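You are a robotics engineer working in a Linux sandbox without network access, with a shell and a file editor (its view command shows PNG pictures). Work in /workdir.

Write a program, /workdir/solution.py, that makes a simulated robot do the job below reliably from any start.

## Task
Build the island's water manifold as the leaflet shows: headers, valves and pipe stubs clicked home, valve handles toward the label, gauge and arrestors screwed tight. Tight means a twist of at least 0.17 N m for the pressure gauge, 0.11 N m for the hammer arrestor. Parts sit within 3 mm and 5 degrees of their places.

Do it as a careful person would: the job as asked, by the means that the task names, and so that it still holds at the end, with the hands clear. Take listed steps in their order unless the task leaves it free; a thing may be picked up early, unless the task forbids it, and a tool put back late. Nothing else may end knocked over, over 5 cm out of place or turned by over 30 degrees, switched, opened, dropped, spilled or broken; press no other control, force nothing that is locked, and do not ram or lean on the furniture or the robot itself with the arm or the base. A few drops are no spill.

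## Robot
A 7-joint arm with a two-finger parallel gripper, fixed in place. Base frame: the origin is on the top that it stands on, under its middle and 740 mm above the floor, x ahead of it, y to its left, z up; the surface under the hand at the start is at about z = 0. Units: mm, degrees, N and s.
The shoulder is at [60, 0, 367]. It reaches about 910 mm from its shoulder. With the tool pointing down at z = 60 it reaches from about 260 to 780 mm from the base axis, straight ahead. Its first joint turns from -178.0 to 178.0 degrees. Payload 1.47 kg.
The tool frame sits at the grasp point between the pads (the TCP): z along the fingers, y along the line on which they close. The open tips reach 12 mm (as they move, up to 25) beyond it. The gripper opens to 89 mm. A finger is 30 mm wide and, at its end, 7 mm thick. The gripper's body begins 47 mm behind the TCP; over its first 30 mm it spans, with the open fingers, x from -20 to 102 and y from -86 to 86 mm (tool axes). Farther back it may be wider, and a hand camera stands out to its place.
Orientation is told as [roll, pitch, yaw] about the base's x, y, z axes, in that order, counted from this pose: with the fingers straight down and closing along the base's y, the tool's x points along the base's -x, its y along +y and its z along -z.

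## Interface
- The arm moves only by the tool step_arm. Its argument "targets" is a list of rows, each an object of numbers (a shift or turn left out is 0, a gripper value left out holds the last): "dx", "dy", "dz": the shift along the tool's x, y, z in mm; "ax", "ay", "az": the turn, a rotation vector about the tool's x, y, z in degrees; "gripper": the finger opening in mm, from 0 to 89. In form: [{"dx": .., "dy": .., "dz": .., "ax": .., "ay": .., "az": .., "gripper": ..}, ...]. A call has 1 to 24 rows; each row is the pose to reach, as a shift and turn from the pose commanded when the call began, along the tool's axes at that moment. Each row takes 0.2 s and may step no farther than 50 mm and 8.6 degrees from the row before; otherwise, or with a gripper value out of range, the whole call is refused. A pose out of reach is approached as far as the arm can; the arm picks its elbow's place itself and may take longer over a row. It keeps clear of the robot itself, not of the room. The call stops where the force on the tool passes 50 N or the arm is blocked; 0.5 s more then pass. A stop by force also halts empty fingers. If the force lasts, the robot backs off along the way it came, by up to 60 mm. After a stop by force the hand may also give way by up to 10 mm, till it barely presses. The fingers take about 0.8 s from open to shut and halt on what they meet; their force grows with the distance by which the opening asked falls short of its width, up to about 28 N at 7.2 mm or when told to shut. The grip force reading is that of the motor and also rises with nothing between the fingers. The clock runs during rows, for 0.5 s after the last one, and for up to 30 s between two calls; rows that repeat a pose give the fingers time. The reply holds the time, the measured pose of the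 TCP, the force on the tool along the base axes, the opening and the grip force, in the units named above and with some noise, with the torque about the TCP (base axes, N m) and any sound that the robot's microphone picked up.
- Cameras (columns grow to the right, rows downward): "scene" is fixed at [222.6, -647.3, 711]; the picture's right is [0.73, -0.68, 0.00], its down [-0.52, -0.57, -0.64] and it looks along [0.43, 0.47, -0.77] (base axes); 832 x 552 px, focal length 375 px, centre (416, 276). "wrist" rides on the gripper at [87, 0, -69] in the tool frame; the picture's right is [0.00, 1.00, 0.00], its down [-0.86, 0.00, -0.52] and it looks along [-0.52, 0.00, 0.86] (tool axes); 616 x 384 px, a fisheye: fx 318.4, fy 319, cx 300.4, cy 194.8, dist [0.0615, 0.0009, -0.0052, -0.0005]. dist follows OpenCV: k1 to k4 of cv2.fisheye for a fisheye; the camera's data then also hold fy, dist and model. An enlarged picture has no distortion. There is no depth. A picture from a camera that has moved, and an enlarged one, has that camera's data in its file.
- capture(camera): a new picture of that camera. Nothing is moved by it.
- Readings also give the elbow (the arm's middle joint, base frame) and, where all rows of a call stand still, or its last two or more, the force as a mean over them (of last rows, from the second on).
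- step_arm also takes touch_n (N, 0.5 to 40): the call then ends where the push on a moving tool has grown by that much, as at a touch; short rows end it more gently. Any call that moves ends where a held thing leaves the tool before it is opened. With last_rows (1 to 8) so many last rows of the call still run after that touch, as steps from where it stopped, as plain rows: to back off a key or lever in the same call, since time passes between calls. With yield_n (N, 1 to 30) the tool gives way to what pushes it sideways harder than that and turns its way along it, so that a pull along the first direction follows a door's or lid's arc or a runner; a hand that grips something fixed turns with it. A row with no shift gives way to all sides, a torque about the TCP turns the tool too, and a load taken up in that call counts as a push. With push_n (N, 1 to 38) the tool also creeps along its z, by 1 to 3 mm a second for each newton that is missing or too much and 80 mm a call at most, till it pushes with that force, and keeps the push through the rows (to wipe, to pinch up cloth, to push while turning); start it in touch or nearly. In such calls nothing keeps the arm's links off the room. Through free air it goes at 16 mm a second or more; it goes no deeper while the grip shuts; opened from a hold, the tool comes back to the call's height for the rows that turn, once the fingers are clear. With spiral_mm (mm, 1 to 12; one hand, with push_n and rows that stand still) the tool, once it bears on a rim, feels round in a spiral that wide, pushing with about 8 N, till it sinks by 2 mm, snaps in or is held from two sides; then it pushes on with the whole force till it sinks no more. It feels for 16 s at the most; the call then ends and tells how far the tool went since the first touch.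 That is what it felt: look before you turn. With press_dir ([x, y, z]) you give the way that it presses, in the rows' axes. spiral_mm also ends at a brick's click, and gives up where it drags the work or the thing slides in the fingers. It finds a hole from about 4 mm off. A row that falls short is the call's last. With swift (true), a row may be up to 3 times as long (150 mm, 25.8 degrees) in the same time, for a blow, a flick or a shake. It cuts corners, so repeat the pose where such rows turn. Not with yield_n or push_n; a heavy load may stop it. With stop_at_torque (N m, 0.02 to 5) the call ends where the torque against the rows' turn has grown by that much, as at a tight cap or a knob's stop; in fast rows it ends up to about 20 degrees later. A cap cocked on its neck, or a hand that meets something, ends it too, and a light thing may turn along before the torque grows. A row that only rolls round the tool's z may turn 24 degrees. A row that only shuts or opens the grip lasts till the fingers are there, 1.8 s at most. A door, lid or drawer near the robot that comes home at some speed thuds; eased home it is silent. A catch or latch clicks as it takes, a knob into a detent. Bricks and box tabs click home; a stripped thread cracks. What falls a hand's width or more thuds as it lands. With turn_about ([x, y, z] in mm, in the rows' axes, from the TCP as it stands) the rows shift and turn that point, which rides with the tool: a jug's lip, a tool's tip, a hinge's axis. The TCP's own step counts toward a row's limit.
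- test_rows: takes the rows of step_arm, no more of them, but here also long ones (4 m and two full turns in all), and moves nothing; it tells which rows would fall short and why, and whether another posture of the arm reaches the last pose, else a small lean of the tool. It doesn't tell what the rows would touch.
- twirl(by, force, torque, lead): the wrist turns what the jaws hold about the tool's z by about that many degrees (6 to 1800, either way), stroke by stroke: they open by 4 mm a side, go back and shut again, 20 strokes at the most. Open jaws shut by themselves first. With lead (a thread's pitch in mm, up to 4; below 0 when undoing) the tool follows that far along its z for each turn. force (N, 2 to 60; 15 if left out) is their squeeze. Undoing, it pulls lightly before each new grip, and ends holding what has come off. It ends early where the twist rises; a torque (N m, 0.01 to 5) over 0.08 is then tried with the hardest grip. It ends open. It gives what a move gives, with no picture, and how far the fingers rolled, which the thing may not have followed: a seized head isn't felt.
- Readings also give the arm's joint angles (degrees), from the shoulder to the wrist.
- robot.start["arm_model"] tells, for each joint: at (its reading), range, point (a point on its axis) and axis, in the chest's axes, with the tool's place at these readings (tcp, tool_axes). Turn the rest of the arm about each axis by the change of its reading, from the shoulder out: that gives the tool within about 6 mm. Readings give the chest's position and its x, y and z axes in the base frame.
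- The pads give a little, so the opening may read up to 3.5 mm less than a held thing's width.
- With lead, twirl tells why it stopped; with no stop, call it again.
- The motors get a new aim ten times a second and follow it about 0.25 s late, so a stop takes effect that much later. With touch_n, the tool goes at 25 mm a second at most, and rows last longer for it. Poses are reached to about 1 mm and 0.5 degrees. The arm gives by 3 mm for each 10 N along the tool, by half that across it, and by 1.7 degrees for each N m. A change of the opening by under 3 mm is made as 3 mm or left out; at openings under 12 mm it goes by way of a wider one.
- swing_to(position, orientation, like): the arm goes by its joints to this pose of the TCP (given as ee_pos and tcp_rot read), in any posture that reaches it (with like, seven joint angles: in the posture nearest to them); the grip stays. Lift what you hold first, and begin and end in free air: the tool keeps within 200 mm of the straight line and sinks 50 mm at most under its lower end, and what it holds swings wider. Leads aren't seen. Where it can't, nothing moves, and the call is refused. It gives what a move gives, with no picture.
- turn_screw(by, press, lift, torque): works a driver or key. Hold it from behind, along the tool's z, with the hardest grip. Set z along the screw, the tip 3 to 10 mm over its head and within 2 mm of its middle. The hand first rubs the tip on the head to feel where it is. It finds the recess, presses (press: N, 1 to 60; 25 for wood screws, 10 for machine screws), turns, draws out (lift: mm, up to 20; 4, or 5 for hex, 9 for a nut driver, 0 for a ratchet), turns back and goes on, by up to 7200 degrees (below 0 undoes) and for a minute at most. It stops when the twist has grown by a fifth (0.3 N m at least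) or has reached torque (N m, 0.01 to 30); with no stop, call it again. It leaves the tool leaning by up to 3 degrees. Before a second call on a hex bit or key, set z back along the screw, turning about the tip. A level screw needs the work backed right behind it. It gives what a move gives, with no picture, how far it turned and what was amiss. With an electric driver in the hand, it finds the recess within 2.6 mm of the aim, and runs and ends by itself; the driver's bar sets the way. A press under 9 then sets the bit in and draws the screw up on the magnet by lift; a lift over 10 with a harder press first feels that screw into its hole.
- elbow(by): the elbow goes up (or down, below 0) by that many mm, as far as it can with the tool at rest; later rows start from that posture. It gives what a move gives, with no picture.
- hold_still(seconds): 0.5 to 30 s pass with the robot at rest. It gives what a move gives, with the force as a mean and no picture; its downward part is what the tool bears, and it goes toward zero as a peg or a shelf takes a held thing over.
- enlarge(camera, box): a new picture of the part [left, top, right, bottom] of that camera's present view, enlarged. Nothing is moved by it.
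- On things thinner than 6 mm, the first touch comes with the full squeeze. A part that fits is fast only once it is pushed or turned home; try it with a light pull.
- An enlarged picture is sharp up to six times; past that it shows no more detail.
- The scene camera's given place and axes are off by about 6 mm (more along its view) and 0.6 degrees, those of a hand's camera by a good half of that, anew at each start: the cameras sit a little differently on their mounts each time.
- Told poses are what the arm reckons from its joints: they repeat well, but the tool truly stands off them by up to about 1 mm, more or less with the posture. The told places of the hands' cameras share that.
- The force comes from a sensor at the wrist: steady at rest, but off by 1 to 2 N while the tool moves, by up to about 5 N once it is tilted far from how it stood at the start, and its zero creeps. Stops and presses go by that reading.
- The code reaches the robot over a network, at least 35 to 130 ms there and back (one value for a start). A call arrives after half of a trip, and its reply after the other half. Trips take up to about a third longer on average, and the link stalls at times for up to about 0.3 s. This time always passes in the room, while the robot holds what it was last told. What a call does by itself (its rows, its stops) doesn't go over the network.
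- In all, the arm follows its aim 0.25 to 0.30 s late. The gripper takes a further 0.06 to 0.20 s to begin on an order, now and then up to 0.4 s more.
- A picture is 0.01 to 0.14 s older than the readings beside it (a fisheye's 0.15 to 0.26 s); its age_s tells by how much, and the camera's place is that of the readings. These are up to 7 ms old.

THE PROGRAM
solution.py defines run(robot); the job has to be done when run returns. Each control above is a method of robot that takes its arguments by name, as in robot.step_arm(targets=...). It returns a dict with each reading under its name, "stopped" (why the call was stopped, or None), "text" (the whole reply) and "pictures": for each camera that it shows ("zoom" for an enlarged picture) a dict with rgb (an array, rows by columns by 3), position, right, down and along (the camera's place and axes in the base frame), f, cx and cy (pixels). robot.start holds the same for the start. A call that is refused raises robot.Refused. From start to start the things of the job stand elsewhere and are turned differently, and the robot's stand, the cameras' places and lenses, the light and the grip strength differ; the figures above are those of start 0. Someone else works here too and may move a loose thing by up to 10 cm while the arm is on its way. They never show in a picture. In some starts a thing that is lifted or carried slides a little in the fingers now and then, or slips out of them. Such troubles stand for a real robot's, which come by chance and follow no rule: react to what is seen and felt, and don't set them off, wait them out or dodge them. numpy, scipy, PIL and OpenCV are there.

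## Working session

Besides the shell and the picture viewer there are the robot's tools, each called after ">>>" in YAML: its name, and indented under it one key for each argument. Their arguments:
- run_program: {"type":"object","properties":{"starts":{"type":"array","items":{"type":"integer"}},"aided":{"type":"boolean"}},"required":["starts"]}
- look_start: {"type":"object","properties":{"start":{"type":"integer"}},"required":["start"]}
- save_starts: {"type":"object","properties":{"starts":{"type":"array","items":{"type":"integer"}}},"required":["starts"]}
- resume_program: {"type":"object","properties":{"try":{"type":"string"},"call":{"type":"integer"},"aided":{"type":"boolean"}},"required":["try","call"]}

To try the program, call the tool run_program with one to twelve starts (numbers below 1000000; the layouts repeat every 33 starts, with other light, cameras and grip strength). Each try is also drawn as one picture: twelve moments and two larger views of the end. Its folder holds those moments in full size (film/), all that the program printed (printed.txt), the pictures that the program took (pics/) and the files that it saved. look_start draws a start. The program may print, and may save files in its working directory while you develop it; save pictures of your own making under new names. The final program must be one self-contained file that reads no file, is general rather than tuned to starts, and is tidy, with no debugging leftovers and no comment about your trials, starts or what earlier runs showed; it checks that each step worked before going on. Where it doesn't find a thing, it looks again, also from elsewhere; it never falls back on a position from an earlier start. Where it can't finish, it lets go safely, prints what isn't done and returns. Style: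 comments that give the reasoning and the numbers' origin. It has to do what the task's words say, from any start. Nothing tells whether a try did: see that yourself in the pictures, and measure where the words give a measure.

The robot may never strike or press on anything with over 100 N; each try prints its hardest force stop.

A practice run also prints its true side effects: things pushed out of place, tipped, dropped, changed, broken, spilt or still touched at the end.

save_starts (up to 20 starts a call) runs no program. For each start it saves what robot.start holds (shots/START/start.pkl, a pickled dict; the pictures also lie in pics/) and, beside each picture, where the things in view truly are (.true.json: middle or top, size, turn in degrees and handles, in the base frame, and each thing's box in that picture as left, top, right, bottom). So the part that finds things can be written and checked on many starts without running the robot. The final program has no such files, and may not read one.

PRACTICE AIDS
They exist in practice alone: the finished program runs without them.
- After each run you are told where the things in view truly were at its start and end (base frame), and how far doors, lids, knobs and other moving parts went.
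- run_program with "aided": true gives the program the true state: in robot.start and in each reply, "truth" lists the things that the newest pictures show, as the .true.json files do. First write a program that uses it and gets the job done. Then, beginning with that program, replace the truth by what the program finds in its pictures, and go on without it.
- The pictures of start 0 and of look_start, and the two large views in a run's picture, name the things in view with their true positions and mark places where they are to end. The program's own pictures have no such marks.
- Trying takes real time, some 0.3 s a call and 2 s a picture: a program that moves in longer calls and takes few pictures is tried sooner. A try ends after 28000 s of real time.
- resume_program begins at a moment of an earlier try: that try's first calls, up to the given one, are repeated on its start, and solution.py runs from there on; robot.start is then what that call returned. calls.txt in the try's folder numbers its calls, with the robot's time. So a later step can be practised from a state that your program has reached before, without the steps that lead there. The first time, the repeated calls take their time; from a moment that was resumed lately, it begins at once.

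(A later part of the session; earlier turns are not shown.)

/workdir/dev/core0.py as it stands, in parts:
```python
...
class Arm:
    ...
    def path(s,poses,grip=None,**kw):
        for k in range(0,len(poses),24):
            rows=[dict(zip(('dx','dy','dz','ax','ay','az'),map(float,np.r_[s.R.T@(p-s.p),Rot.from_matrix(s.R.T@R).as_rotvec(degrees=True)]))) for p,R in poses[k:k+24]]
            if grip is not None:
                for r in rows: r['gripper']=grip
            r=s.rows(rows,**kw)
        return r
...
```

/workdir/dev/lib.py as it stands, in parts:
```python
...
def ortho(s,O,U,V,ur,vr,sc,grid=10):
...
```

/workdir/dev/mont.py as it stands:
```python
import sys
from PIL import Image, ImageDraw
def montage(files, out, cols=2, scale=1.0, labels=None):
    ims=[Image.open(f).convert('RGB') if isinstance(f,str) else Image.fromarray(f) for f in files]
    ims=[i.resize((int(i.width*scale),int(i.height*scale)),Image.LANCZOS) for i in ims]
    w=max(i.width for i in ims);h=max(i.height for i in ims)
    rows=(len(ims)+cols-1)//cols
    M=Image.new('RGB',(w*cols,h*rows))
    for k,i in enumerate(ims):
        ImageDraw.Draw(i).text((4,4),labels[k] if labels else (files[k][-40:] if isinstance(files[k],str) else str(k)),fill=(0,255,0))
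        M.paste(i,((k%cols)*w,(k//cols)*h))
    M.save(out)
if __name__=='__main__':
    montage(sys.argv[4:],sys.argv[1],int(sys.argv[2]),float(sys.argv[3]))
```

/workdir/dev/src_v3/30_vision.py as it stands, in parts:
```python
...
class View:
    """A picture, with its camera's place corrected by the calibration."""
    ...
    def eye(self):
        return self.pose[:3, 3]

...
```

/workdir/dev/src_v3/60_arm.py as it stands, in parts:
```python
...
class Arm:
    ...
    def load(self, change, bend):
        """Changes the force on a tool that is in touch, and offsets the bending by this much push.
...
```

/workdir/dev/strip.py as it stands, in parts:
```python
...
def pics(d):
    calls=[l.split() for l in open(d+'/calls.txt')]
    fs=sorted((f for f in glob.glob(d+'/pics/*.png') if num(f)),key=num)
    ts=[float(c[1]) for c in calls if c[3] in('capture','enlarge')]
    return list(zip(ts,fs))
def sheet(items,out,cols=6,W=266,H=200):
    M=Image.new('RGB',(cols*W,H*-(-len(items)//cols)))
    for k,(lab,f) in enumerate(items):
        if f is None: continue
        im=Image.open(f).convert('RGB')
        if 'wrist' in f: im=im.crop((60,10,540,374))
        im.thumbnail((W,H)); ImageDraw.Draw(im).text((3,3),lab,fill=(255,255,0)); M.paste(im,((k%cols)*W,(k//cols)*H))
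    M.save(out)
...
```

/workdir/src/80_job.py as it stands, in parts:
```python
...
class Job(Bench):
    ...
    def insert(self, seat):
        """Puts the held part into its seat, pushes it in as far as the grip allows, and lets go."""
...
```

```bash
cd /workdir && rm RESUME && cp dev/final_v4.py solution.py && md5sum solution.py && grep -n "STAGED\|SETBACK\|Traceback\|END" runs/070_start152919/log.txt | cut -c1-220; python3 -c "
from PIL import Image
im=Image.open('runs/070_start152919/film.png'); print(im.size); im.crop((0,600,im.size[0],im.size[1])).save('/tmp/e.png')"
```

```text
319fbc725b80e28d5726a69c2aded87e  solution.py
121:STAGED DROP arrestor [316.4  65.6 138.9] t 542.50
122:SETBACK arrestor the part slipped out of the fingers t 545.10
134:STAGED DROP arrestor [331.7 148.4 110.1] t 600.40
135:SETBACK arrestor the part slipped out of the fingers t 602.80
203:STAGED DROP blue valve [ 218.7 -212.   182.4] t 1079.60
204:SETBACK blue valve the part slipped out of the fingers t 1082.20
216:STAGED DROP red valve [ 395.1 -461.7  391.7] t 1137.10
218:SETBACK red valve the part slipped out of the fingers t 1139.70
257:STAGED DROP blue valve [ 211.5 -245.9  193.8] t 1383.90
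258:SETBACK blue valve the part slipped out of the fingers t 1387.30
398:SETBACK blue valve the part slipped out of the fingers t 1690.70
431:SETBACK blue valve something is no longer where it was t 1736.30
566:SETBACK blue valve the hand was held up on its way t 1883.80
580:SETBACK blue valve the hand was held up on its way t 1966.60
590:SETBACK blue valve the fingers met something on their way to the blue valve t 2031.80
637:STAGED DROP blue stub [ 278.2 -421.3  229.2] t 2391.10
639:SETBACK blue stub the part slipped out of the fingers t 2393.70
648:SETBACK blue stub the blue stub has not stayed in its seat t 2428.20
659:STAGED DROP blue stub [ 322.9 -414.3  231.1] t 2499.40
661:SETBACK blue stub the part slipped out of the fingers t 2501.80
673:STAGED DROP blue stub [ 255.9 -330.7  207.5] t 2559.90
675:SETBACK blue stub the part slipped out of the fingers t 2562.30
716:SETBACK blue stub the blue stub has gone past its seat t 2780.90
727:SETBACK blue stub the blue stub does not click home t 2825.20
734:SETBACK blue stub the blue stub has not stayed in its seat t 2858.70
797:END t 3309.70 cpu 656.72 MB 518
(1280, 1000)
```

View /tmp/e.png

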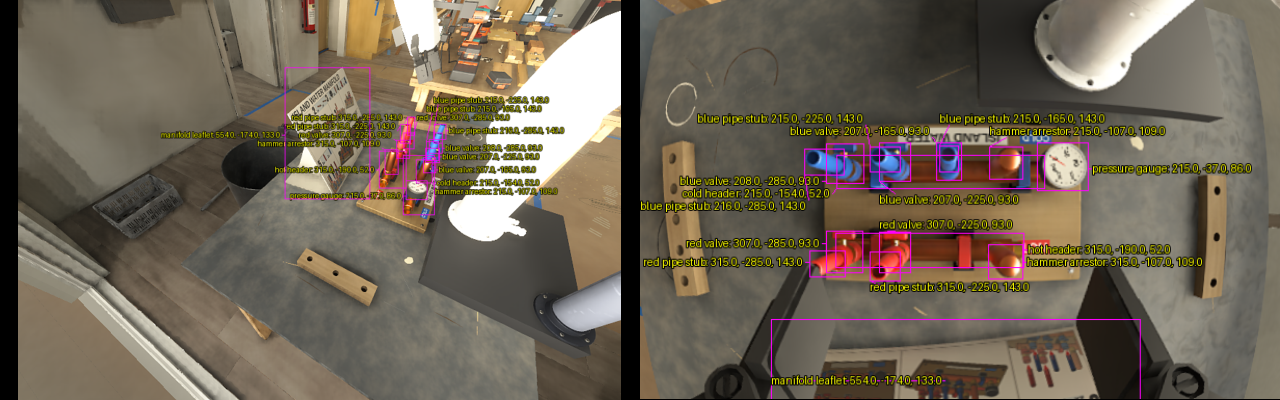

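>>> run_program:
  starts: [19457,94163,176209,259871,331417,417733]
  aided: false

```text
start 19457: the program ran to its end; ended at 2374 s after 1439 calls; force stops 0; side effects: none; picture: runs/071_start19457/film.png
truly, at the start (base frame, mm): cold header middle [450.0, 31.0, 31.0], turned -179.0 degrees; hot header middle [466.0, 130.0, 20.0], turned -178.0 degrees; hammer arrestor middle [489.0, 189.0, 13.0], turned -51.0 degrees; hammer arrestor middle [310.0, 182.0, 13.0], turned 169.0 degrees; pressure gauge middle [379.0, 286.0, 26.0], turned 172.0 degrees; blue valve middle [246.0, -477.0, 13.0], turned 177.0 degrees; blue valve middle [392.0, -377.0, 13.0], turned 60.0 degrees; blue valve middle [117.0, -650.0, 13.0], turned -51.0 degrees; red valve middle [373.0, -727.0, 13.0], turned -117.0 degrees; red valve middle [475.0, -491.0, 13.0], turned -87.0 degrees; blue pipe stub middle [309.0, -626.0, 48.0], turned -86.0 degrees; blue pipe stub middle [409.0, -619.0, 48.0], turned -86.0 degrees; blue pipe stub middle [509.0, -613.0, 48.0], turned -86.0 degrees; red pipe stub middle [359.0, -623.0, 48.0], turned -86.0 degrees; red pipe stub middle [459.0, -616.0, 48.0], turned -86.0 degrees; manifold leaflet middle [574.0, -220.0, 133.0], turned -90.0 degrees
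truly, at the end (base frame, mm): cold header middle [215.0, -204.0, 52.0], turned -90.0 degrees; hot header middle [315.0, -240.0, 52.0], turned -90.0 degrees; hammer arrestor middle [315.0, -157.0, 109.0], turned -90.0 degrees; hammer arrestor middle [215.0, -157.0, 109.0], turned -91.0 degrees; pressure gauge middle [215.0, -87.0, 86.0], turned 173.0 degrees; blue valve middle [206.0, -335.0, 93.0], turned -91.0 degrees; blue valve middle [207.0, -275.0, 93.0], turned -88.0 degrees; blue valve middle [207.0, -215.0, 93.0], turned -90.0 degrees; red valve middle [307.0, -275.0, 93.0], turned -91.0 degrees; red valve middle [307.0, -335.0, 93.0], turned -90.0 degrees; blue pipe stub middle [215.0, -275.0, 143.0], turned 160.0 degrees; blue pipe stub middle [214.0, -335.0, 143.0], turned 86.0 degrees; blue pipe stub middle [215.0, -215.0, 143.0], turned 82.0 degrees; red pipe stub middle [315.0, -275.0, 143.0], turned 50.0 degrees; red pipe stub middle [315.0, -335.0, 143.0], turned 114.0 degrees; manifold leaflet middle [587.0, -219.0, 133.0], turned -88.0 degrees
The manifold is built.

start 94163: the program ran to its end; ended at 2134 s after 1380 calls; force stops 1, the hardest at 50 N; side effects: none; picture: runs/071_start94163/film.png
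truly, at the start (base frame, mm): cold header middle [348.0, 143.0, 31.0], turned -4.0 degrees; hot header middle [398.0, 234.0, 20.0], turned -1.0 degrees; hammer arrestor middle [584.0, 341.0, 13.0], turned -22.0 degrees; hammer arrestor middle [374.0, 93.0, 13.0], turned 12.0 degrees; pressure gauge middle [227.0, 390.0, 26.0], turned -17.0 degrees; blue valve middle [329.0, -448.0, 13.0], turned 105.0 degrees; blue valve middle [328.0, -604.0, 13.0], turned -110.0 degrees; blue valve middle [401.0, -350.0, 13.0], turned 176.0 degrees; red valve middle [217.0, -312.0, 13.0], turned 90.0 degrees; red valve middle [401.0, -140.0, 13.0], turned -102.0 degrees; blue pipe stub middle [220.0, -525.0, 48.0], turned -90.0 degrees; blue pipe stub middle [320.0, -525.0, 48.0], turned -90.0 degrees; blue pipe stub middle [420.0, -525.0, 48.0], turned -90.0 degrees; red pipe stub middle [270.0, -525.0, 48.0], turned -90.0 degrees; red pipe stub middle [370.0, -525.0, 48.0], turned -90.0 degrees; manifold leaflet middle [574.0, -120.0, 133.0], turned -90.0 degrees
truly, at the end (base frame, mm): cold header middle [215.0, -104.0, 52.0], turned -90.0 degrees; hot header middle [315.0, -140.0, 52.0], turned -90.0 degrees; hammer arrestor middle [215.0, -57.0, 109.0], turned -4.0 degrees; hammer arrestor middle [315.0, -57.0, 109.0], turned -81.0 degrees; pressure gauge middle [215.0, 13.0, 86.0], turned 14.0 degrees; blue valve middle [207.0, -115.0, 93.0], turned -88.0 degrees; blue valve middle [207.0, -235.0, 93.0], turned -91.0 degrees; blue valve middle [207.0, -175.0, 93.0], turned -91.0 degrees; red valve middle [307.0, -235.0, 93.0], turned -91.0 degrees; red valve middle [307.0, -175.0, 93.0], turned -89.0 degrees; blue pipe stub middle [215.0, -115.0, 143.0], turned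 54.0 degrees; blue pipe stub middle [214.0, -175.0, 143.0], turned 58.0 degrees; blue pipe stub middle [215.0, -235.0, 143.0], turned 127.0 degrees; red pipe stub middle [315.0, -175.0, 143.0], turned -2.0 degrees; red pipe stub middle [315.0, -235.0, 143.0], turned 27.0 degrees; manifold leaflet middle [574.0, -120.0, 133.0], turned -90.0 degrees
The manifold is built.

start 176209: the program ran to its end; ended at 2183 s after 1352 calls; force stops 0; side effects: none; picture: runs/071_start176209/film.png
truly, at the start (base frame, mm): cold header middle [394.0, -184.0, 31.0], turned -90.0 degrees; hot header middle [574.0, 143.0, 20.0], turned 118.0 degrees; hammer arrestor middle [510.0, 76.0, 13.0], turned 92.0 degrees; hammer arrestor middle [220.0, 60.0, 13.0], turned 148.0 degrees; pressure gauge middle [389.0, 233.0, 26.0], turned -97.0 degrees; blue valve middle [209.0, -788.0, 13.0], turned -36.0 degrees; blue valve middle [374.0, -451.0, 13.0], turned 1.0 degrees; blue valve middle [232.0, -545.0, 13.0], turned -92.0 degrees; red valve middle [117.0, -503.0, 13.0], turned -133.0 degrees; red valve middle [355.0, -553.0, 13.0], turned 59.0 degrees; blue pipe stub middle [190.0, -665.0, 48.0], turned -89.0 degrees; blue pipe stub middle [290.0, -663.0, 48.0], turned -89.0 degrees; blue pipe stub middle [390.0, -662.0, 48.0], turned -89.0 degrees; red pipe stub middle [240.0, -664.0, 48.0], turned -89.0 degrees; red pipe stub middle [340.0, -663.0, 48.0], turned -89.0 degrees; manifold leaflet middle [560.0, -255.0, 133.0], turned -93.0 degrees
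truly, at the end (base frame, mm): cold header middle [215.0, -254.0, 52.0], turned -90.0 degrees; hot header middle [315.0, -290.0, 52.0], turned -90.0 degrees; hammer arrestor middle [215.0, -207.0, 109.0], turned -87.0 degrees; hammer arrestor middle [315.0, -207.0, 109.0], turned -119.0 degrees; pressure gauge middle [215.0, -137.0, 86.0], turned -152.0 degrees; blue valve middle [207.0, -325.0, 93.0], turned -89.0 degrees; blue valve middle [207.0, -385.0, 93.0], turned -90.0 degrees; blue valve middle [207.0, -265.0, 93.0], turned -89.0 degrees; red valve middle [307.0, -385.0, 93.0], turned -90.0 degrees; red valve middle [307.0, -325.0, 93.0], turned -90.0 degrees; blue pipe stub middle [215.0, -325.0, 143.0], turned 65.0 degrees; blue pipe stub middle [215.0, -385.0, 143.0], turned 47.0 degrees; blue pipe stub middle [215.0, -265.0, 143.0], turned 134.0 degrees; red pipe stub middle [315.0, -325.0, 143.0], turned -78.0 degrees; red pipe stub middle [315.0, -385.0, 143.0], turned 177.0 degrees; manifold leaflet middle [560.0, -255.0, 133.0], turned -93.0 degrees
The manifold is built.

start 259871: the program ran to its end; ended at 2016 s after 1261 calls; force stops 1, the hardest at 56 N; side effects: none; picture: runs/071_start259871/film.png
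truly, at the start (base frame, mm): cold header middle [347.0, 145.0, 31.0], turned 5.0 degrees; hot header middle [273.0, 215.0, 31.0], turned 0.0 degrees; hammer arrestor middle [321.0, 267.0, 13.0], turned -83.0 degrees; hammer arrestor middle [373.0, 398.0, 13.0], turned -134.0 degrees; pressure gauge middle [273.0, 406.0, 26.0], turned -143.0 degrees; blue valve middle [492.0, -413.0, 13.0], turned -117.0 degrees; blue valve middle [293.0, -413.0, 13.0], turned 91.0 degrees; blue valve middle [418.0, -15.0, 13.0], turned -150.0 degrees; red valve middle [274.0, -653.0, 13.0], turned -180.0 degrees; red valve middle [86.0, -228.0, 13.0], turned 73.0 degrees; blue pipe stub middle [201.0, -530.0, 48.0], turned -91.0 degrees; blue pipe stub middle [301.0, -531.0, 48.0], turned -91.0 degrees; blue pipe stub middle [401.0, -532.0, 48.0], turned -91.0 degrees; red pipe stub middle [251.0, -531.0, 48.0], turned -91.0 degrees; red pipe stub middle [351.0, -532.0, 48.0], turned -91.0 degrees; pipe holder middle [301.0, -531.0, 15.0], turned -91.0 degrees
truly, at the end (base frame, mm): cold header middle [215.0, -104.0, 52.0], turned -90.0 degrees; hot header middle [315.0, -140.0, 52.0], turned -90.0 degrees; hammer arrestor middle [215.0, -57.0, 109.0], turned 36.0 degrees; hammer arrestor middle [315.0, -57.0, 109.0], turned 8.0 degrees; pressure gauge middle [215.0, 13.0, 86.0], turned -108.0 degrees; blue valve middle [207.0, -235.0, 93.0], turned -90.0 degrees; blue valve middle [207.0, -115.0, 93.0], turned -90.0 degrees; blue valve middle [207.0, -175.0, 93.0], turned -90.0 degrees; red valve middle [307.0, -235.0, 93.0], turned -90.0 degrees; red valve middle [307.0, -175.0, 93.0], turned -89.0 degrees; blue pipe stub middle [215.0, -115.0, 143.0], turned 47.0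 degrees; blue pipe stub middle [215.0, -174.0, 143.0], turned 145.0 degrees; blue pipe stub middle [215.0, -234.0, 143.0], turned 143.0 degrees; red pipe stub middle [315.0, -175.0, 143.0], turned 24.0 degrees; red pipe stub middle [315.0, -235.0, 143.0], turned -11.0 degrees; manifold leaflet middle [574.0, -141.0, 133.0], turned -92.0 degrees
The manifold is built.

start 331417: the program ran to its end; ended at 1872 s after 1263 calls; force stops 0; side effects: none; picture: runs/071_start331417/film.png
truly, at the start (base frame, mm): cold header middle [241.0, 211.0, 31.0], turned 1.0 degrees; hot header middle [226.0, 310.0, 31.0], turned -12.0 degrees; hammer arrestor middle [205.0, 468.0, 12.0], turned 165.0 degrees; hammer arrestor middle [429.0, 398.0, 12.0], turned -20.0 degrees; pressure gauge middle [443.0, 463.0, 26.0], turned 114.0 degrees; blue valve middle [234.0, -593.0, 13.0], turned 54.0 degrees; blue valve middle [496.0, -524.0, 13.0], turned 147.0 degrees; blue valve middle [419.0, -146.0, 13.0], turned -153.0 degrees; red valve middle [176.0, -487.0, 13.0], turned 7.0 degrees; red valve middle [410.0, -383.0, 13.0], turned -51.0 degrees; blue pipe stub middle [106.0, -334.0, 48.0], turned -95.0 degrees; blue pipe stub middle [206.0, -342.0, 48.0], turned -95.0 degrees; blue pipe stub middle [306.0, -350.0, 48.0], turned -95.0 degrees; red pipe stub middle [156.0, -338.0, 48.0], turned -95.0 degrees; red pipe stub middle [256.0, -346.0, 48.0], turned -95.0 degrees; manifold leaflet middle [574.0, -70.0, 133.0], turned -90.0 degrees
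truly, at the end (base frame, mm): cold header middle [215.0, -54.0, 52.0], turned -90.0 degrees; hot header middle [315.0, -90.0, 52.0], turned -90.0 degrees; hammer arrestor middle [315.0, -7.0, 109.0], turned -91.0 degrees; hammer arrestor middle [215.0, -7.0, 109.0], turned 128.0 degrees; pressure gauge middle [215.0, 63.0, 86.0], turned -31.0 degrees; blue valve middle [207.0, -65.0, 93.0], turned -91.0 degrees; blue valve middle [208.0, -185.0, 93.0], turned -88.0 degrees; blue valve middle [207.0, -125.0, 93.0], turned -90.0 degrees; red valve middle [308.0, -185.0, 93.0], turned -88.0 degrees; red valve middle [307.0, -125.0, 93.0], turned -89.0 degrees; blue pipe stub middle [216.0, -185.0, 143.0], turned -56.0 degrees; blue pipe stub middle [215.0, -125.0, 143.0], turned -21.0 degrees; blue pipe stub middle [215.0, -65.0, 143.0], turned -110.0 degrees; red pipe stub middle [315.0, -184.0, 143.0], turned -58.0 degrees; red pipe stub middle [315.0, -125.0, 143.0], turned -76.0 degrees; manifold leaflet middle [574.0, -70.0, 133.0], turned -90.0 degrees
The manifold is built.

start 417733: the program ran to its end; ended at 2148 s after 1316 calls; force stops 0; side effects: none; picture: runs/071_start417733/film.png
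truly, at the start (base frame, mm): cold header middle [266.0, 120.0, 31.0], turned 1.0 degrees; hot header middle [239.0, 204.0, 31.0], turned 1.0 degrees; hammer arrestor middle [403.0, 179.0, 12.0], turned 56.0 degrees; hammer arrestor middle [369.0, 320.0, 12.0], turned 93.0 degrees; pressure gauge middle [166.0, 293.0, 26.0], turned -40.0 degrees; blue valve middle [151.0, -468.0, 13.0], turned 79.0 degrees; blue valve middle [277.0, -640.0, 13.0], turned -16.0 degrees; blue valve middle [-16.0, -449.0, 13.0], turned 10.0 degrees; red valve middle [285.0, -365.0, 13.0], turned -132.0 degrees; red valve middle [372.0, -456.0, 13.0], turned 83.0 degrees; blue pipe stub middle [216.0, -567.0, 48.0], turned -88.0 degrees; blue pipe stub middle [316.0, -563.0, 48.0], turned -88.0 degrees; blue pipe stub middle [416.0, -560.0, 48.0], turned -88.0 degrees; red pipe stub middle [266.0, -565.0, 48.0], turned -88.0 degrees; red pipe stub middle [366.0, -562.0, 48.0], turned -88.0 degrees; pipe holder middle [316.0, -563.0, 15.0], turned -88.0 degrees
truly, at the end (base frame, mm): cold header middle [215.0, -154.0, 52.0], turned -90.0 degrees; hot header middle [315.0, -190.0, 52.0], turned -90.0 degrees; hammer arrestor middle [215.0, -107.0, 109.0], turned 13.0 degrees; hammer arrestor middle [315.0, -107.0, 109.0], turned 142.0 degrees; pressure gauge middle [215.0, -37.0, 86.0], turned -83.0 degrees; blue valve middle [207.0, -165.0, 93.0], turned -89.0 degrees; blue valve middle [207.0, -285.0, 93.0], turned -92.0 degrees; blue valve middle [207.0, -225.0, 93.0], turned -90.0 degrees; red valve middle [307.0, -225.0, 93.0], turned -90.0 degrees; red valve middle [307.0, -285.0, 93.0], turned -91.0 degrees; blue pipe stub middle [215.0, -165.0, 143.0], turned 63.0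 degrees; blue pipe stub middle [215.0, -285.0, 143.0], turned 32.0 degrees; blue pipe stub middle [215.0, -225.0, 143.0], turned 62.0 degrees; red pipe stub middle [315.0, -225.0, 143.0], turned 38.0 degrees; red pipe stub middle [315.0, -285.0, 143.0], turned 11.0 degrees; manifold leaflet middle [508.0, -161.0, 133.0], turned -95.0 degrees
The manifold is built.
```

```bash
cd /workdir; cat dev/ev.py; cat dev/strip.py; python3 -c "
from PIL import Image
import glob
fs=sorted(glob.glob('runs/071_*/film.png'))
W=Image.new('RGB',(1280,1200))
for i,f in enumerate(fs):
    im=Image.open(f); W.paste(im.crop((640,600,1280,1000)),((i%2)*640,(i//2)*400)); print(f)
W.save('/tmp/e.png')"; ls runs/071_start19457; head -5 runs/071_start19457/calls.txt
```

```text
import glob,json,re,os,sys
import numpy as np
num=lambda f:int(os.path.basename(f).split('_')[0])
for d in sorted(glob.glob('runs/05[78]_*')+glob.glob('runs/043_*')):
    calls=[l.split() for l in open(d+'/calls.txt')]
    pics=sorted((f for f in glob.glob(d+'/pics/*.json') if 'true' not in f and num(f)),key=num)
    idx=[i for i,c in enumerate(calls) if c[3] in('capture','enlarge')]
    out=[];last=-99
    for k,(i,f) in enumerate(zip(idx,pics)):
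        j=json.load(open(f)); t=float(calls[i][1])
        if calls[i][3]!='capture' or t<100 or i>len(calls)-3: continue
        dist=j['position'][2]/-j['along'][2]
        if 372<dist<388:
            if t-last>40: out.append((t,num(f),round(dist),''.join({'step_arm':'s','swing_to':'w','hold_still':'h','capture':'C','enlarge':'E'}.get(c[3],'?') for c in calls[max(0,i-34):i+1])))
            last=t
    log=[l.strip()[8:] for l in open(d+'/log.txt') if 'SETBACK' in l] if os.path.exists(d+'/log.txt') else ''
    print(d[5:],log)
    for o in out: print('    ',*o)
import sys,glob,os
from PIL import Image, ImageDraw
num=lambda f:int(os.path.basename(f).split('_')[0])
def pics(d):
    calls=[l.split() for l in open(d+'/calls.txt')]
    fs=sorted((f for f in glob.glob(d+'/pics/*.png') if num(f)),key=num)
    ts=[float(c[1]) for c in calls if c[3] in('capture','enlarge')]
    return list(zip(ts,fs))
def sheet(items,out,cols=6,W=266,H=200):
    M=Image.new('RGB',(cols*W,H*-(-len(items)//cols)))
    for k,(lab,f) in enumerate(items):
        if f is None: continue
        im=Image.open(f).convert('RGB')
        if 'wrist' in f: im=im.crop((60,10,540,374))
        im.thumbnail((W,H)); ImageDraw.Draw(im).text((3,3),lab,fill=(255,255,0)); M.paste(im,((k%cols)*W,(k//cols)*H))
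    M.save(out)
if __name__=='__main__':
    d,a,b=sys.argv[1],float(sys.argv[2]),float(sys.argv[3])
    sheet([(f'{t:.0f}',f) for t,f in pics(d) if a<=t<=b][:42],'/tmp/s.png')
runs/071_start176209/film.png
runs/071_start19457/film.png
runs/071_start259871/film.png
runs/071_start331417/film.png
runs/071_start417733/film.png
runs/071_start94163/film.png
calls.txt
film
film.png
pics
printed.txt
solution.py
1 0.8 s step_arm
2 4.4 s swing_to
3 5.5 s hold_still
4 5.5 s capture
5 7.4 s enlarge
```

View /tmp/e.png

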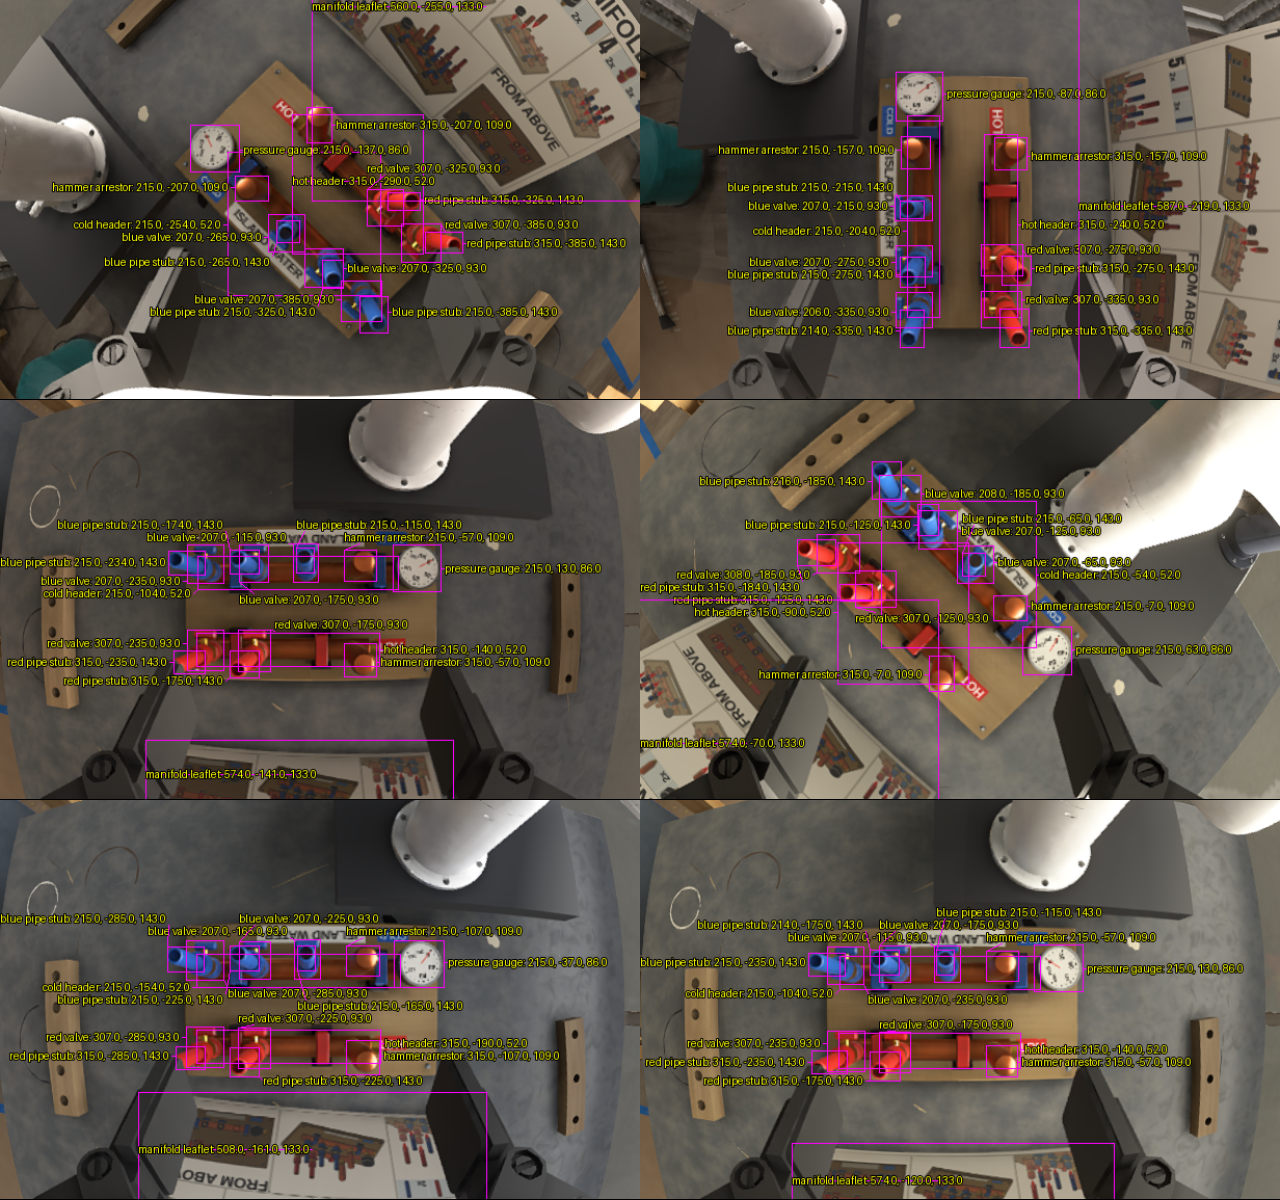

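```bash
cd /workdir && sed -i "s#glob.glob('runs/05\[78\]_\*')+glob.glob('runs/043_\*')#glob.glob('runs/'+sys.argv[1]+'_*')#" dev/ev.py && python3 dev/ev.py 071; ls runs/071_start19457/pics | wc -l; ls runs/071_start19457/pics | grep -c scene; ls runs/071_start19457/pics | head -30; ls runs/071_start19457/film; cat runs/071_start19457/pics/$(ls runs/071_start19457/pics | grep json | sed -n 8p)
```

```text
071_start176209 
     901.8 585 379 ssshsssssssswwshCswwhEsssswwshCswhC
071_start19457 
     244.8 151 380 wshEwwhEwhCswwwwhEsssssswwwwwswwshC
     1165.3 720 380 sssssssssssswwshEwwhCswhEsssssswshC
071_start259871 
     225.2 152 380 whEwhCswwhEsssssssswwshEwwhEwhEwwhC
071_start331417 
     341.5 233 380 sssssssswwwwwshEwhEwwhCswwwhEswwshC
071_start417733 
071_start94163 
     264.7 168 380 sswshEwwhEwhCswwwwwwhEsssssswswwshC
308
2
000_scene.json
000_scene.png
000_wrist.json
000_wrist.png
005_wrist.json
005_wrist.png
006_zoom.json
006_zoom.png
007_zoom.json
007_zoom.png
008_zoom.json
008_zoom.png
012_wrist.json
012_wrist.png
015_wrist.json
015_wrist.png
019_wrist.json
019_wrist.png
024_wrist.json
024_wrist.png
027_wrist.json
027_wrist.png
035_zoom.json
035_zoom.png
041_zoom.json
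041_zoom.png
048_zoom.json
048_zoom.png
053_zoom.json
053_zoom.png
00_0s.png
01_74s.png
02_133s.png
03_207s.png
04_341s.png
05_556s.png
06_858s.png
07_1113s.png
08_1370s.png
09_1600s.png
10_1974s.png
11_2374s.png
{"position": [485.5, 190.7, 524.9], "right": [-0.001, -1.0, -0.0029], "down": [-1.0, 0.0011, -0.0038], "along": [0.0038, 0.0029, -1.0], "f": 318.4, "cx": 300.4, "cy": 194.8, "fy": 319.0, "dist": [0.0615, 0.0009, -0.0052, -0.0005], "model": "fisheye", "age_s": 0.182}
```

View /workdir/runs/071_start19457/film.png

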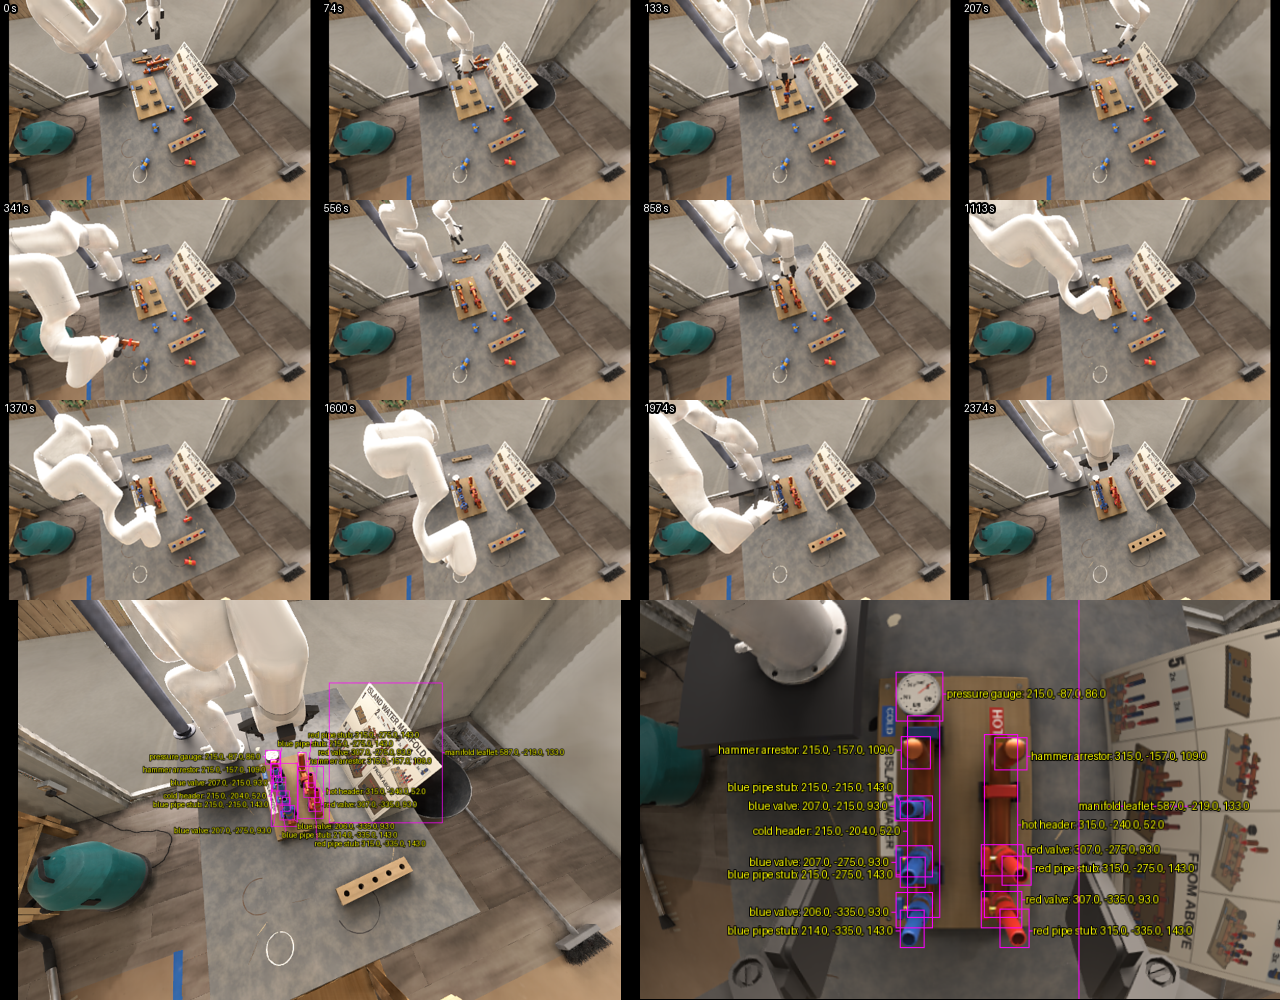

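```bash
cd /workdir && python3 - <<'E'
import cv2,glob,numpy as np
fs=sorted(glob.glob('runs/071_start19457/film/*.png'))
ims=[cv2.imread(f,0) for f in fs]; print(ims[0].shape)
h,w=ims[0].shape; s=w/302
x0,x1,y0,y1=[int(v*s) for v in (170,200,62,95)]
t=ims[0][y0:y1,x0:x1]
for f,im in zip(fs,ims):
    r=cv2.matchTemplate(im[y0-20:y1+20,x0-20:x1+20],t,cv2.TM_CCOEFF_NORMED); print(f[-12:],cv2.minMaxLoc(r)[1].__round__(2),np.array(cv2.minMaxLoc(r)[3])-20)
E
```

```text
(400, 640)
lm/00_0s.png 1.0 [0 0]
m/01_74s.png 0.97 [0 0]
/02_133s.png 0.97 [0 0]
/03_207s.png 0.97 [0 0]
/04_341s.png 0.91 [ 4 -2]
/05_556s.png 0.91 [ 4 -2]
/06_858s.png 0.91 [ 4 -2]
07_1113s.png 0.91 [ 4 -2]
08_1370s.png 0.91 [ 4 -2]
09_1600s.png 0.91 [ 4 -2]
10_1974s.png 0.91 [ 4 -2]
11_2374s.png 0.9 [ 4 -2]
```

```bash
cd /workdir && python3 dev/strip.py runs/071_start19457 180 360; awk '$2>185 && $2<345' runs/071_start19457/calls.txt | awk '{printf "%s:%s:%s ", $1,$2,substr($4,1,2)}'; python3 - <<'E'
import glob,json,os
num=lambda f:int(os.path.basename(f).split('_')[0])
import sys; sys.path.insert(0,'dev')
from strip import pics
for t,f in pics('runs/071_start19457'):
    if 180<t<360:
        j=json.load(open(f[:-4]+'.json')); print(t,os.path.basename(f),j['position'],j['along'])
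E
```

```text
103:207.4:st 104:209.1:sw 105:210.8:sw 106:212.6:sw 107:214.3:sw 108:215.3:ho 109:215.4:en 110:216.7:st 111:218.9:st 112:222.2:st 113:223.4:st 114:225.2:st 115:226.4:st 116:230.5:sw 117:231.9:sw 118:233.3:sw 119:235.6:sw 120:236.8:sw 121:238.9:st 122:240.5:sw 123:242.0:sw 124:243.6:st 125:244.7:ho 126:244.8:ca 127:252.4:sw 128:253.5:ho 129:253.6:ca 130:256.0:sw 131:257.4:sw 132:258.5:ho 133:258.6:ca 134:290.0:st 135:291.7:sw 136:293.1:sw 137:294.7:sw 138:295.7:ho 139:295.8:en 140:298.3:st 141:300.5:st 142:303.7:st 143:304.9:st 144:306.8:st 145:308.1:st 146:310.3:sw 147:311.9:sw 148:313.4:sw 149:314.9:sw 150:316.4:sw 151:317.9:sw 152:319.6:sw 153:322.6:st 154:323.6:ho 155:323.7:en 156:328.9:st 157:331.2:sw 158:332.7:sw 159:334.1:sw 160:335.6:sw 161:337.0:sw 162:338.5:sw 163:340.9:st 164:342.0:ho 165:342.0:en 215.4 131_zoom.png [545.9, 167.8, 175.0] [-0.5095, -0.2407, -0.8261]
244.8 151_wrist.png [445.3, -294.6, 379.7] [-0.0015, -0.0021, -1.0]
253.6 154_wrist.png [280.4, -518.2, 309.4] [0.2196, 0.2157, -0.9515]
258.6 159_wrist.png [345.6, -453.9, 323.4] [0.0011, 0.0032, -1.0]
295.8 166_zoom.png [265.5, -376.9, 162.6] [0.4451, -0.4749, -0.7591]
323.7 184_zoom.png [-3.0, -592.3, 120.8] [0.2901, 0.7689, -0.5699]
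342.0 195_zoom.png [-77.6, -484.0, 135.5] [0.648, 0.0926, -0.7559]
```

View /tmp/s.png

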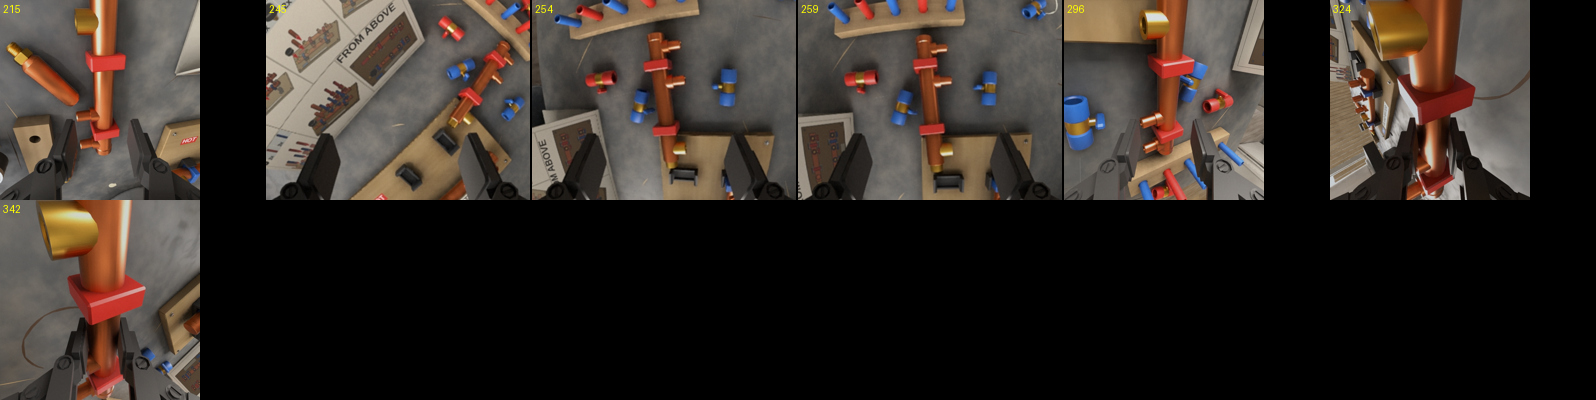

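```bash
cd /workdir && cat dev/lib.py | head -70; python3 - <<'E'
import sys; sys.path.insert(0,'dev')
from strip import pics, sheet
items=[]
for d,t0 in (('071_start176209',901.8),('071_start19457',1165.3),('071_start259871',225.2),('071_start331417',341.5),('071_start94163',264.7)):
    p=pics('runs/'+d); k=[i for i,(t,f) in enumerate(p) if abs(t-t0)<0.05][0]
    items+=[(f'{d[9:]} {t:.0f}',f) for t,f in p[k-3:k+3]]
sheet(items,'/tmp/s.png')
E
```

```text
import sys,glob,json,pickle,os
sys.path.insert(0,'/workdir/dev')
import numpy as np
from PIL import Image
from mont import montage
np.set_printoptions(precision=2,suppress=True,linewidth=170)
for _f in sorted(glob.glob('/workdir/src/*.py')):
    exec(compile(open(_f).read(),_f,'exec'))
def load(path):
    path=path[:-4] if path.endswith('.png') else path
    d=json.load(open(path+'.json')); d['rgb']=np.array(Image.open(path+'.png').convert('RGB'))
    if 'dist' in d: d['dist']=np.array(d['dist'])
    return d
def fixpose(f): return pose(f[:3],Rotation.from_rotvec(f[3:6],degrees=True).as_matrix())
def draw(view,things,im=None,scale=1,reach=1.5,colour=None):
    if im is None: im=cv2.resize(np.uint8(np.clip(view.rgb,0,255)),None,fx=scale,fy=scale,interpolation=cv2.INTER_CUBIC)
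    for solids,T in things:
        o=Outline(view,solids,T).search(reach)
        if not len(o.points): continue
        good=(o.strength>.5)&(abs(o.misfit(T))<np.maximum(.8,1.3/o.scale))
        for p,g in zip((o.expected+.5)*scale-.5,good): cv2.circle(im,(int(p[0]*8),int(p[1]*8)),8 if view.bend is None else 4,colour or ((0,255,0) if g else (255,0,255)),-1,cv2.LINE_AA,3)
    return im
def ortho(s,O,U,V,ur,vr,sc,grid=10):
    u=np.arange(ur[0],ur[1],1/sc);v=np.arange(vr[1],vr[0],-1/sc)
    P=np.array(O)+u[None,:,None]*np.array(U)+v[:,None,None]*np.array(V)
    m=s.pixels(P).astype(np.float32); im=np.uint8(np.clip(cv2.remap(s.rgb,m[...,0],m[...,1],cv2.INTER_CUBIC),0,255))
    if grid:
        o=im.copy()
        for g in np.arange(np.ceil(ur[0]/grid)*grid,ur[1],grid): x=int(round((g-ur[0])*sc)); cv2.line(o,(x,0),(x,len(v)),(0,255,0),1)
        for g in np.arange(np.ceil(vr[0]/grid)*grid,vr[1],grid): y=int(round((vr[1]-g)*sc)); cv2.line(o,(0,y),(len(u),y),(0,255,0),1)
        im=cv2.addWeighted(im,.7,o,.3,0); k=max(1,int(np.ceil(35/(grid*sc))))*grid
        for g in np.arange(np.ceil(ur[0]/k)*k,ur[1],k): cv2.putText(im,f'{g:.0f}',(int((g-ur[0])*sc)+1,len(v)-3),0,.4,(255,255,0))
        for g in np.arange(np.ceil(vr[0]/k)*k,vr[1],k): cv2.putText(im,f'{g:.0f}',(1,int((vr[1]-g)*sc)-1),0,.4,(255,255,0))
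    return im
def shapefit(views,build,par,place,pp,doubts=None,reaches=(4,3,2,1.5,1.5),mountfree=False,log=True):
    """fit shape parameters (dict) and pose parameters (array; place(pp)->T, may set view poses)"""
    from scipy.optimize import least_squares
    keys=list(par); x0=np.r_[[par[k] for k in keys],pp]; x=x0.copy(); n=len(keys)
    for r in reaches:
        S=build(dict(zip(keys,x[:n]))); T=place(x[n:])
        os_=[Outline(v,S,T).search(r) for v in views]
        C=np.vstack([s.corners for s in S]); D=[]
        for i in range(n):
            y=x[:n].copy(); y[i]+=.01; D.append((np.vstack([s.corners for s in build(dict(zip(keys,y)))])-C)/.01)
        D=np.array(D); own=np.concatenate([[i]*len(s.corners) for i,s in enumerate(S)]); col=np.array([S[i].colour for i in own])
        M=[]
        for o in os_:
            m=np.zeros((n,len(o.points),3))
            for j,p in enumerate(o.points):
                best=(9,)
                for i,s in enumerate(S):
                    if s.colour!=o.palette[j] or abs((s.planes[:,:3]@p+s.planes[:,3]).max())>.05: continue
                    idx=np.where(own==i)[0]; d=C[idx]-p; L=np.linalg.norm(d,axis=1)+1e-9; c=(d/L[:,None])@(d/L[:,None]).T
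                    a,b=np.unravel_index(c.argmin(),c.shape)
                    if c[a,b]<best[0]: best=(c[a,b],idx[a],idx[b],L[b]/(L[a]+L[b]))
                if len(best)>1: m[:,j]=D[:,best[1]]*best[3]+D[:,best[2]]*(1-best[3])
            M.append(m)
        base=[o.points.copy() for o in os_]; xb=x.copy()
        def res(y):
            T=place(y[n:]); out=[]
            for o,b,m in zip(os_,base,M):
                o.points=b+np.tensordot(y[:n]-xb[:n],m,1); out.append(o.misfit(T)*np.sqrt(o.weights*o.strength*np.minimum(1,o.scale/2)))
            return np.concatenate(out+[(y-x0)*.03])
        s=least_squares(res,x,loss='cauchy',f_scale=r/6); x=s.x
    print({k:round(float(v),2) for k,v in zip(keys,x[:n])},x[n:],'support',round(support(os_,place(x[n:])),2),'med',np.median(abs(s.fun[s.fun!=0])).round(3))
    return build(dict(zip(keys,x[:n]))),place(x[n:]),x[n:]
def truth(s):
    out={}
    for c in ('scene','wrist'):
        d=json.load(open(f'/workdir/shots/{s%33}/pics/000_{c}.true.json'))
```

View /tmp/s.png

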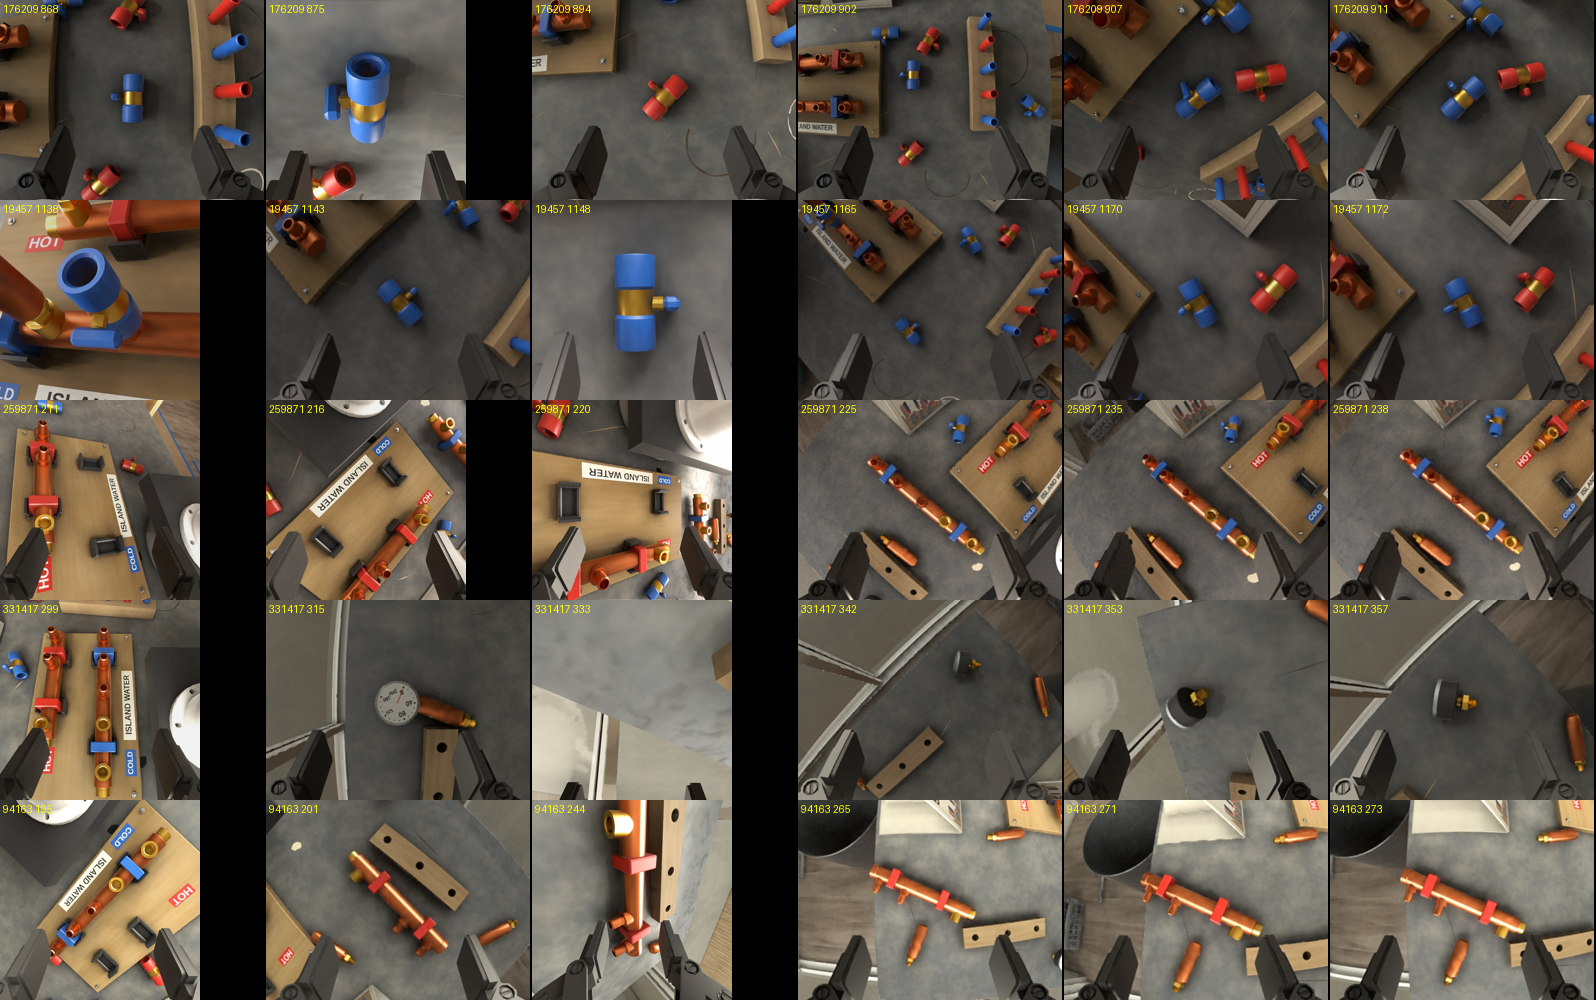

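```bash
cd /workdir && cat > /tmp/l.py <<'E'
from lib import *
import lib
d='runs/071_start19457/pics/'
def V(f):
    p=load(d+f); return View(p,np.eye(4),np.eye(4),np.ones(3),[])
ims=[]
for f in ['012_wrist','015_wrist','019_wrist','151_wrist','154_wrist','159_wrist']:
    v=V(f); im=ortho(v,(0,0,1),X,Y,(380,620),(-480,-200),1.5,20); cv2.putText(im,f,(40,15),0,.5,(255,255,255)); ims.append(im)
Image.fromarray(np.vstack([np.hstack(ims[:3]),np.hstack(ims[3:])])).save('/tmp/s.png')
E
dev/py /tmp/l.py
```

```text
(no output)
```

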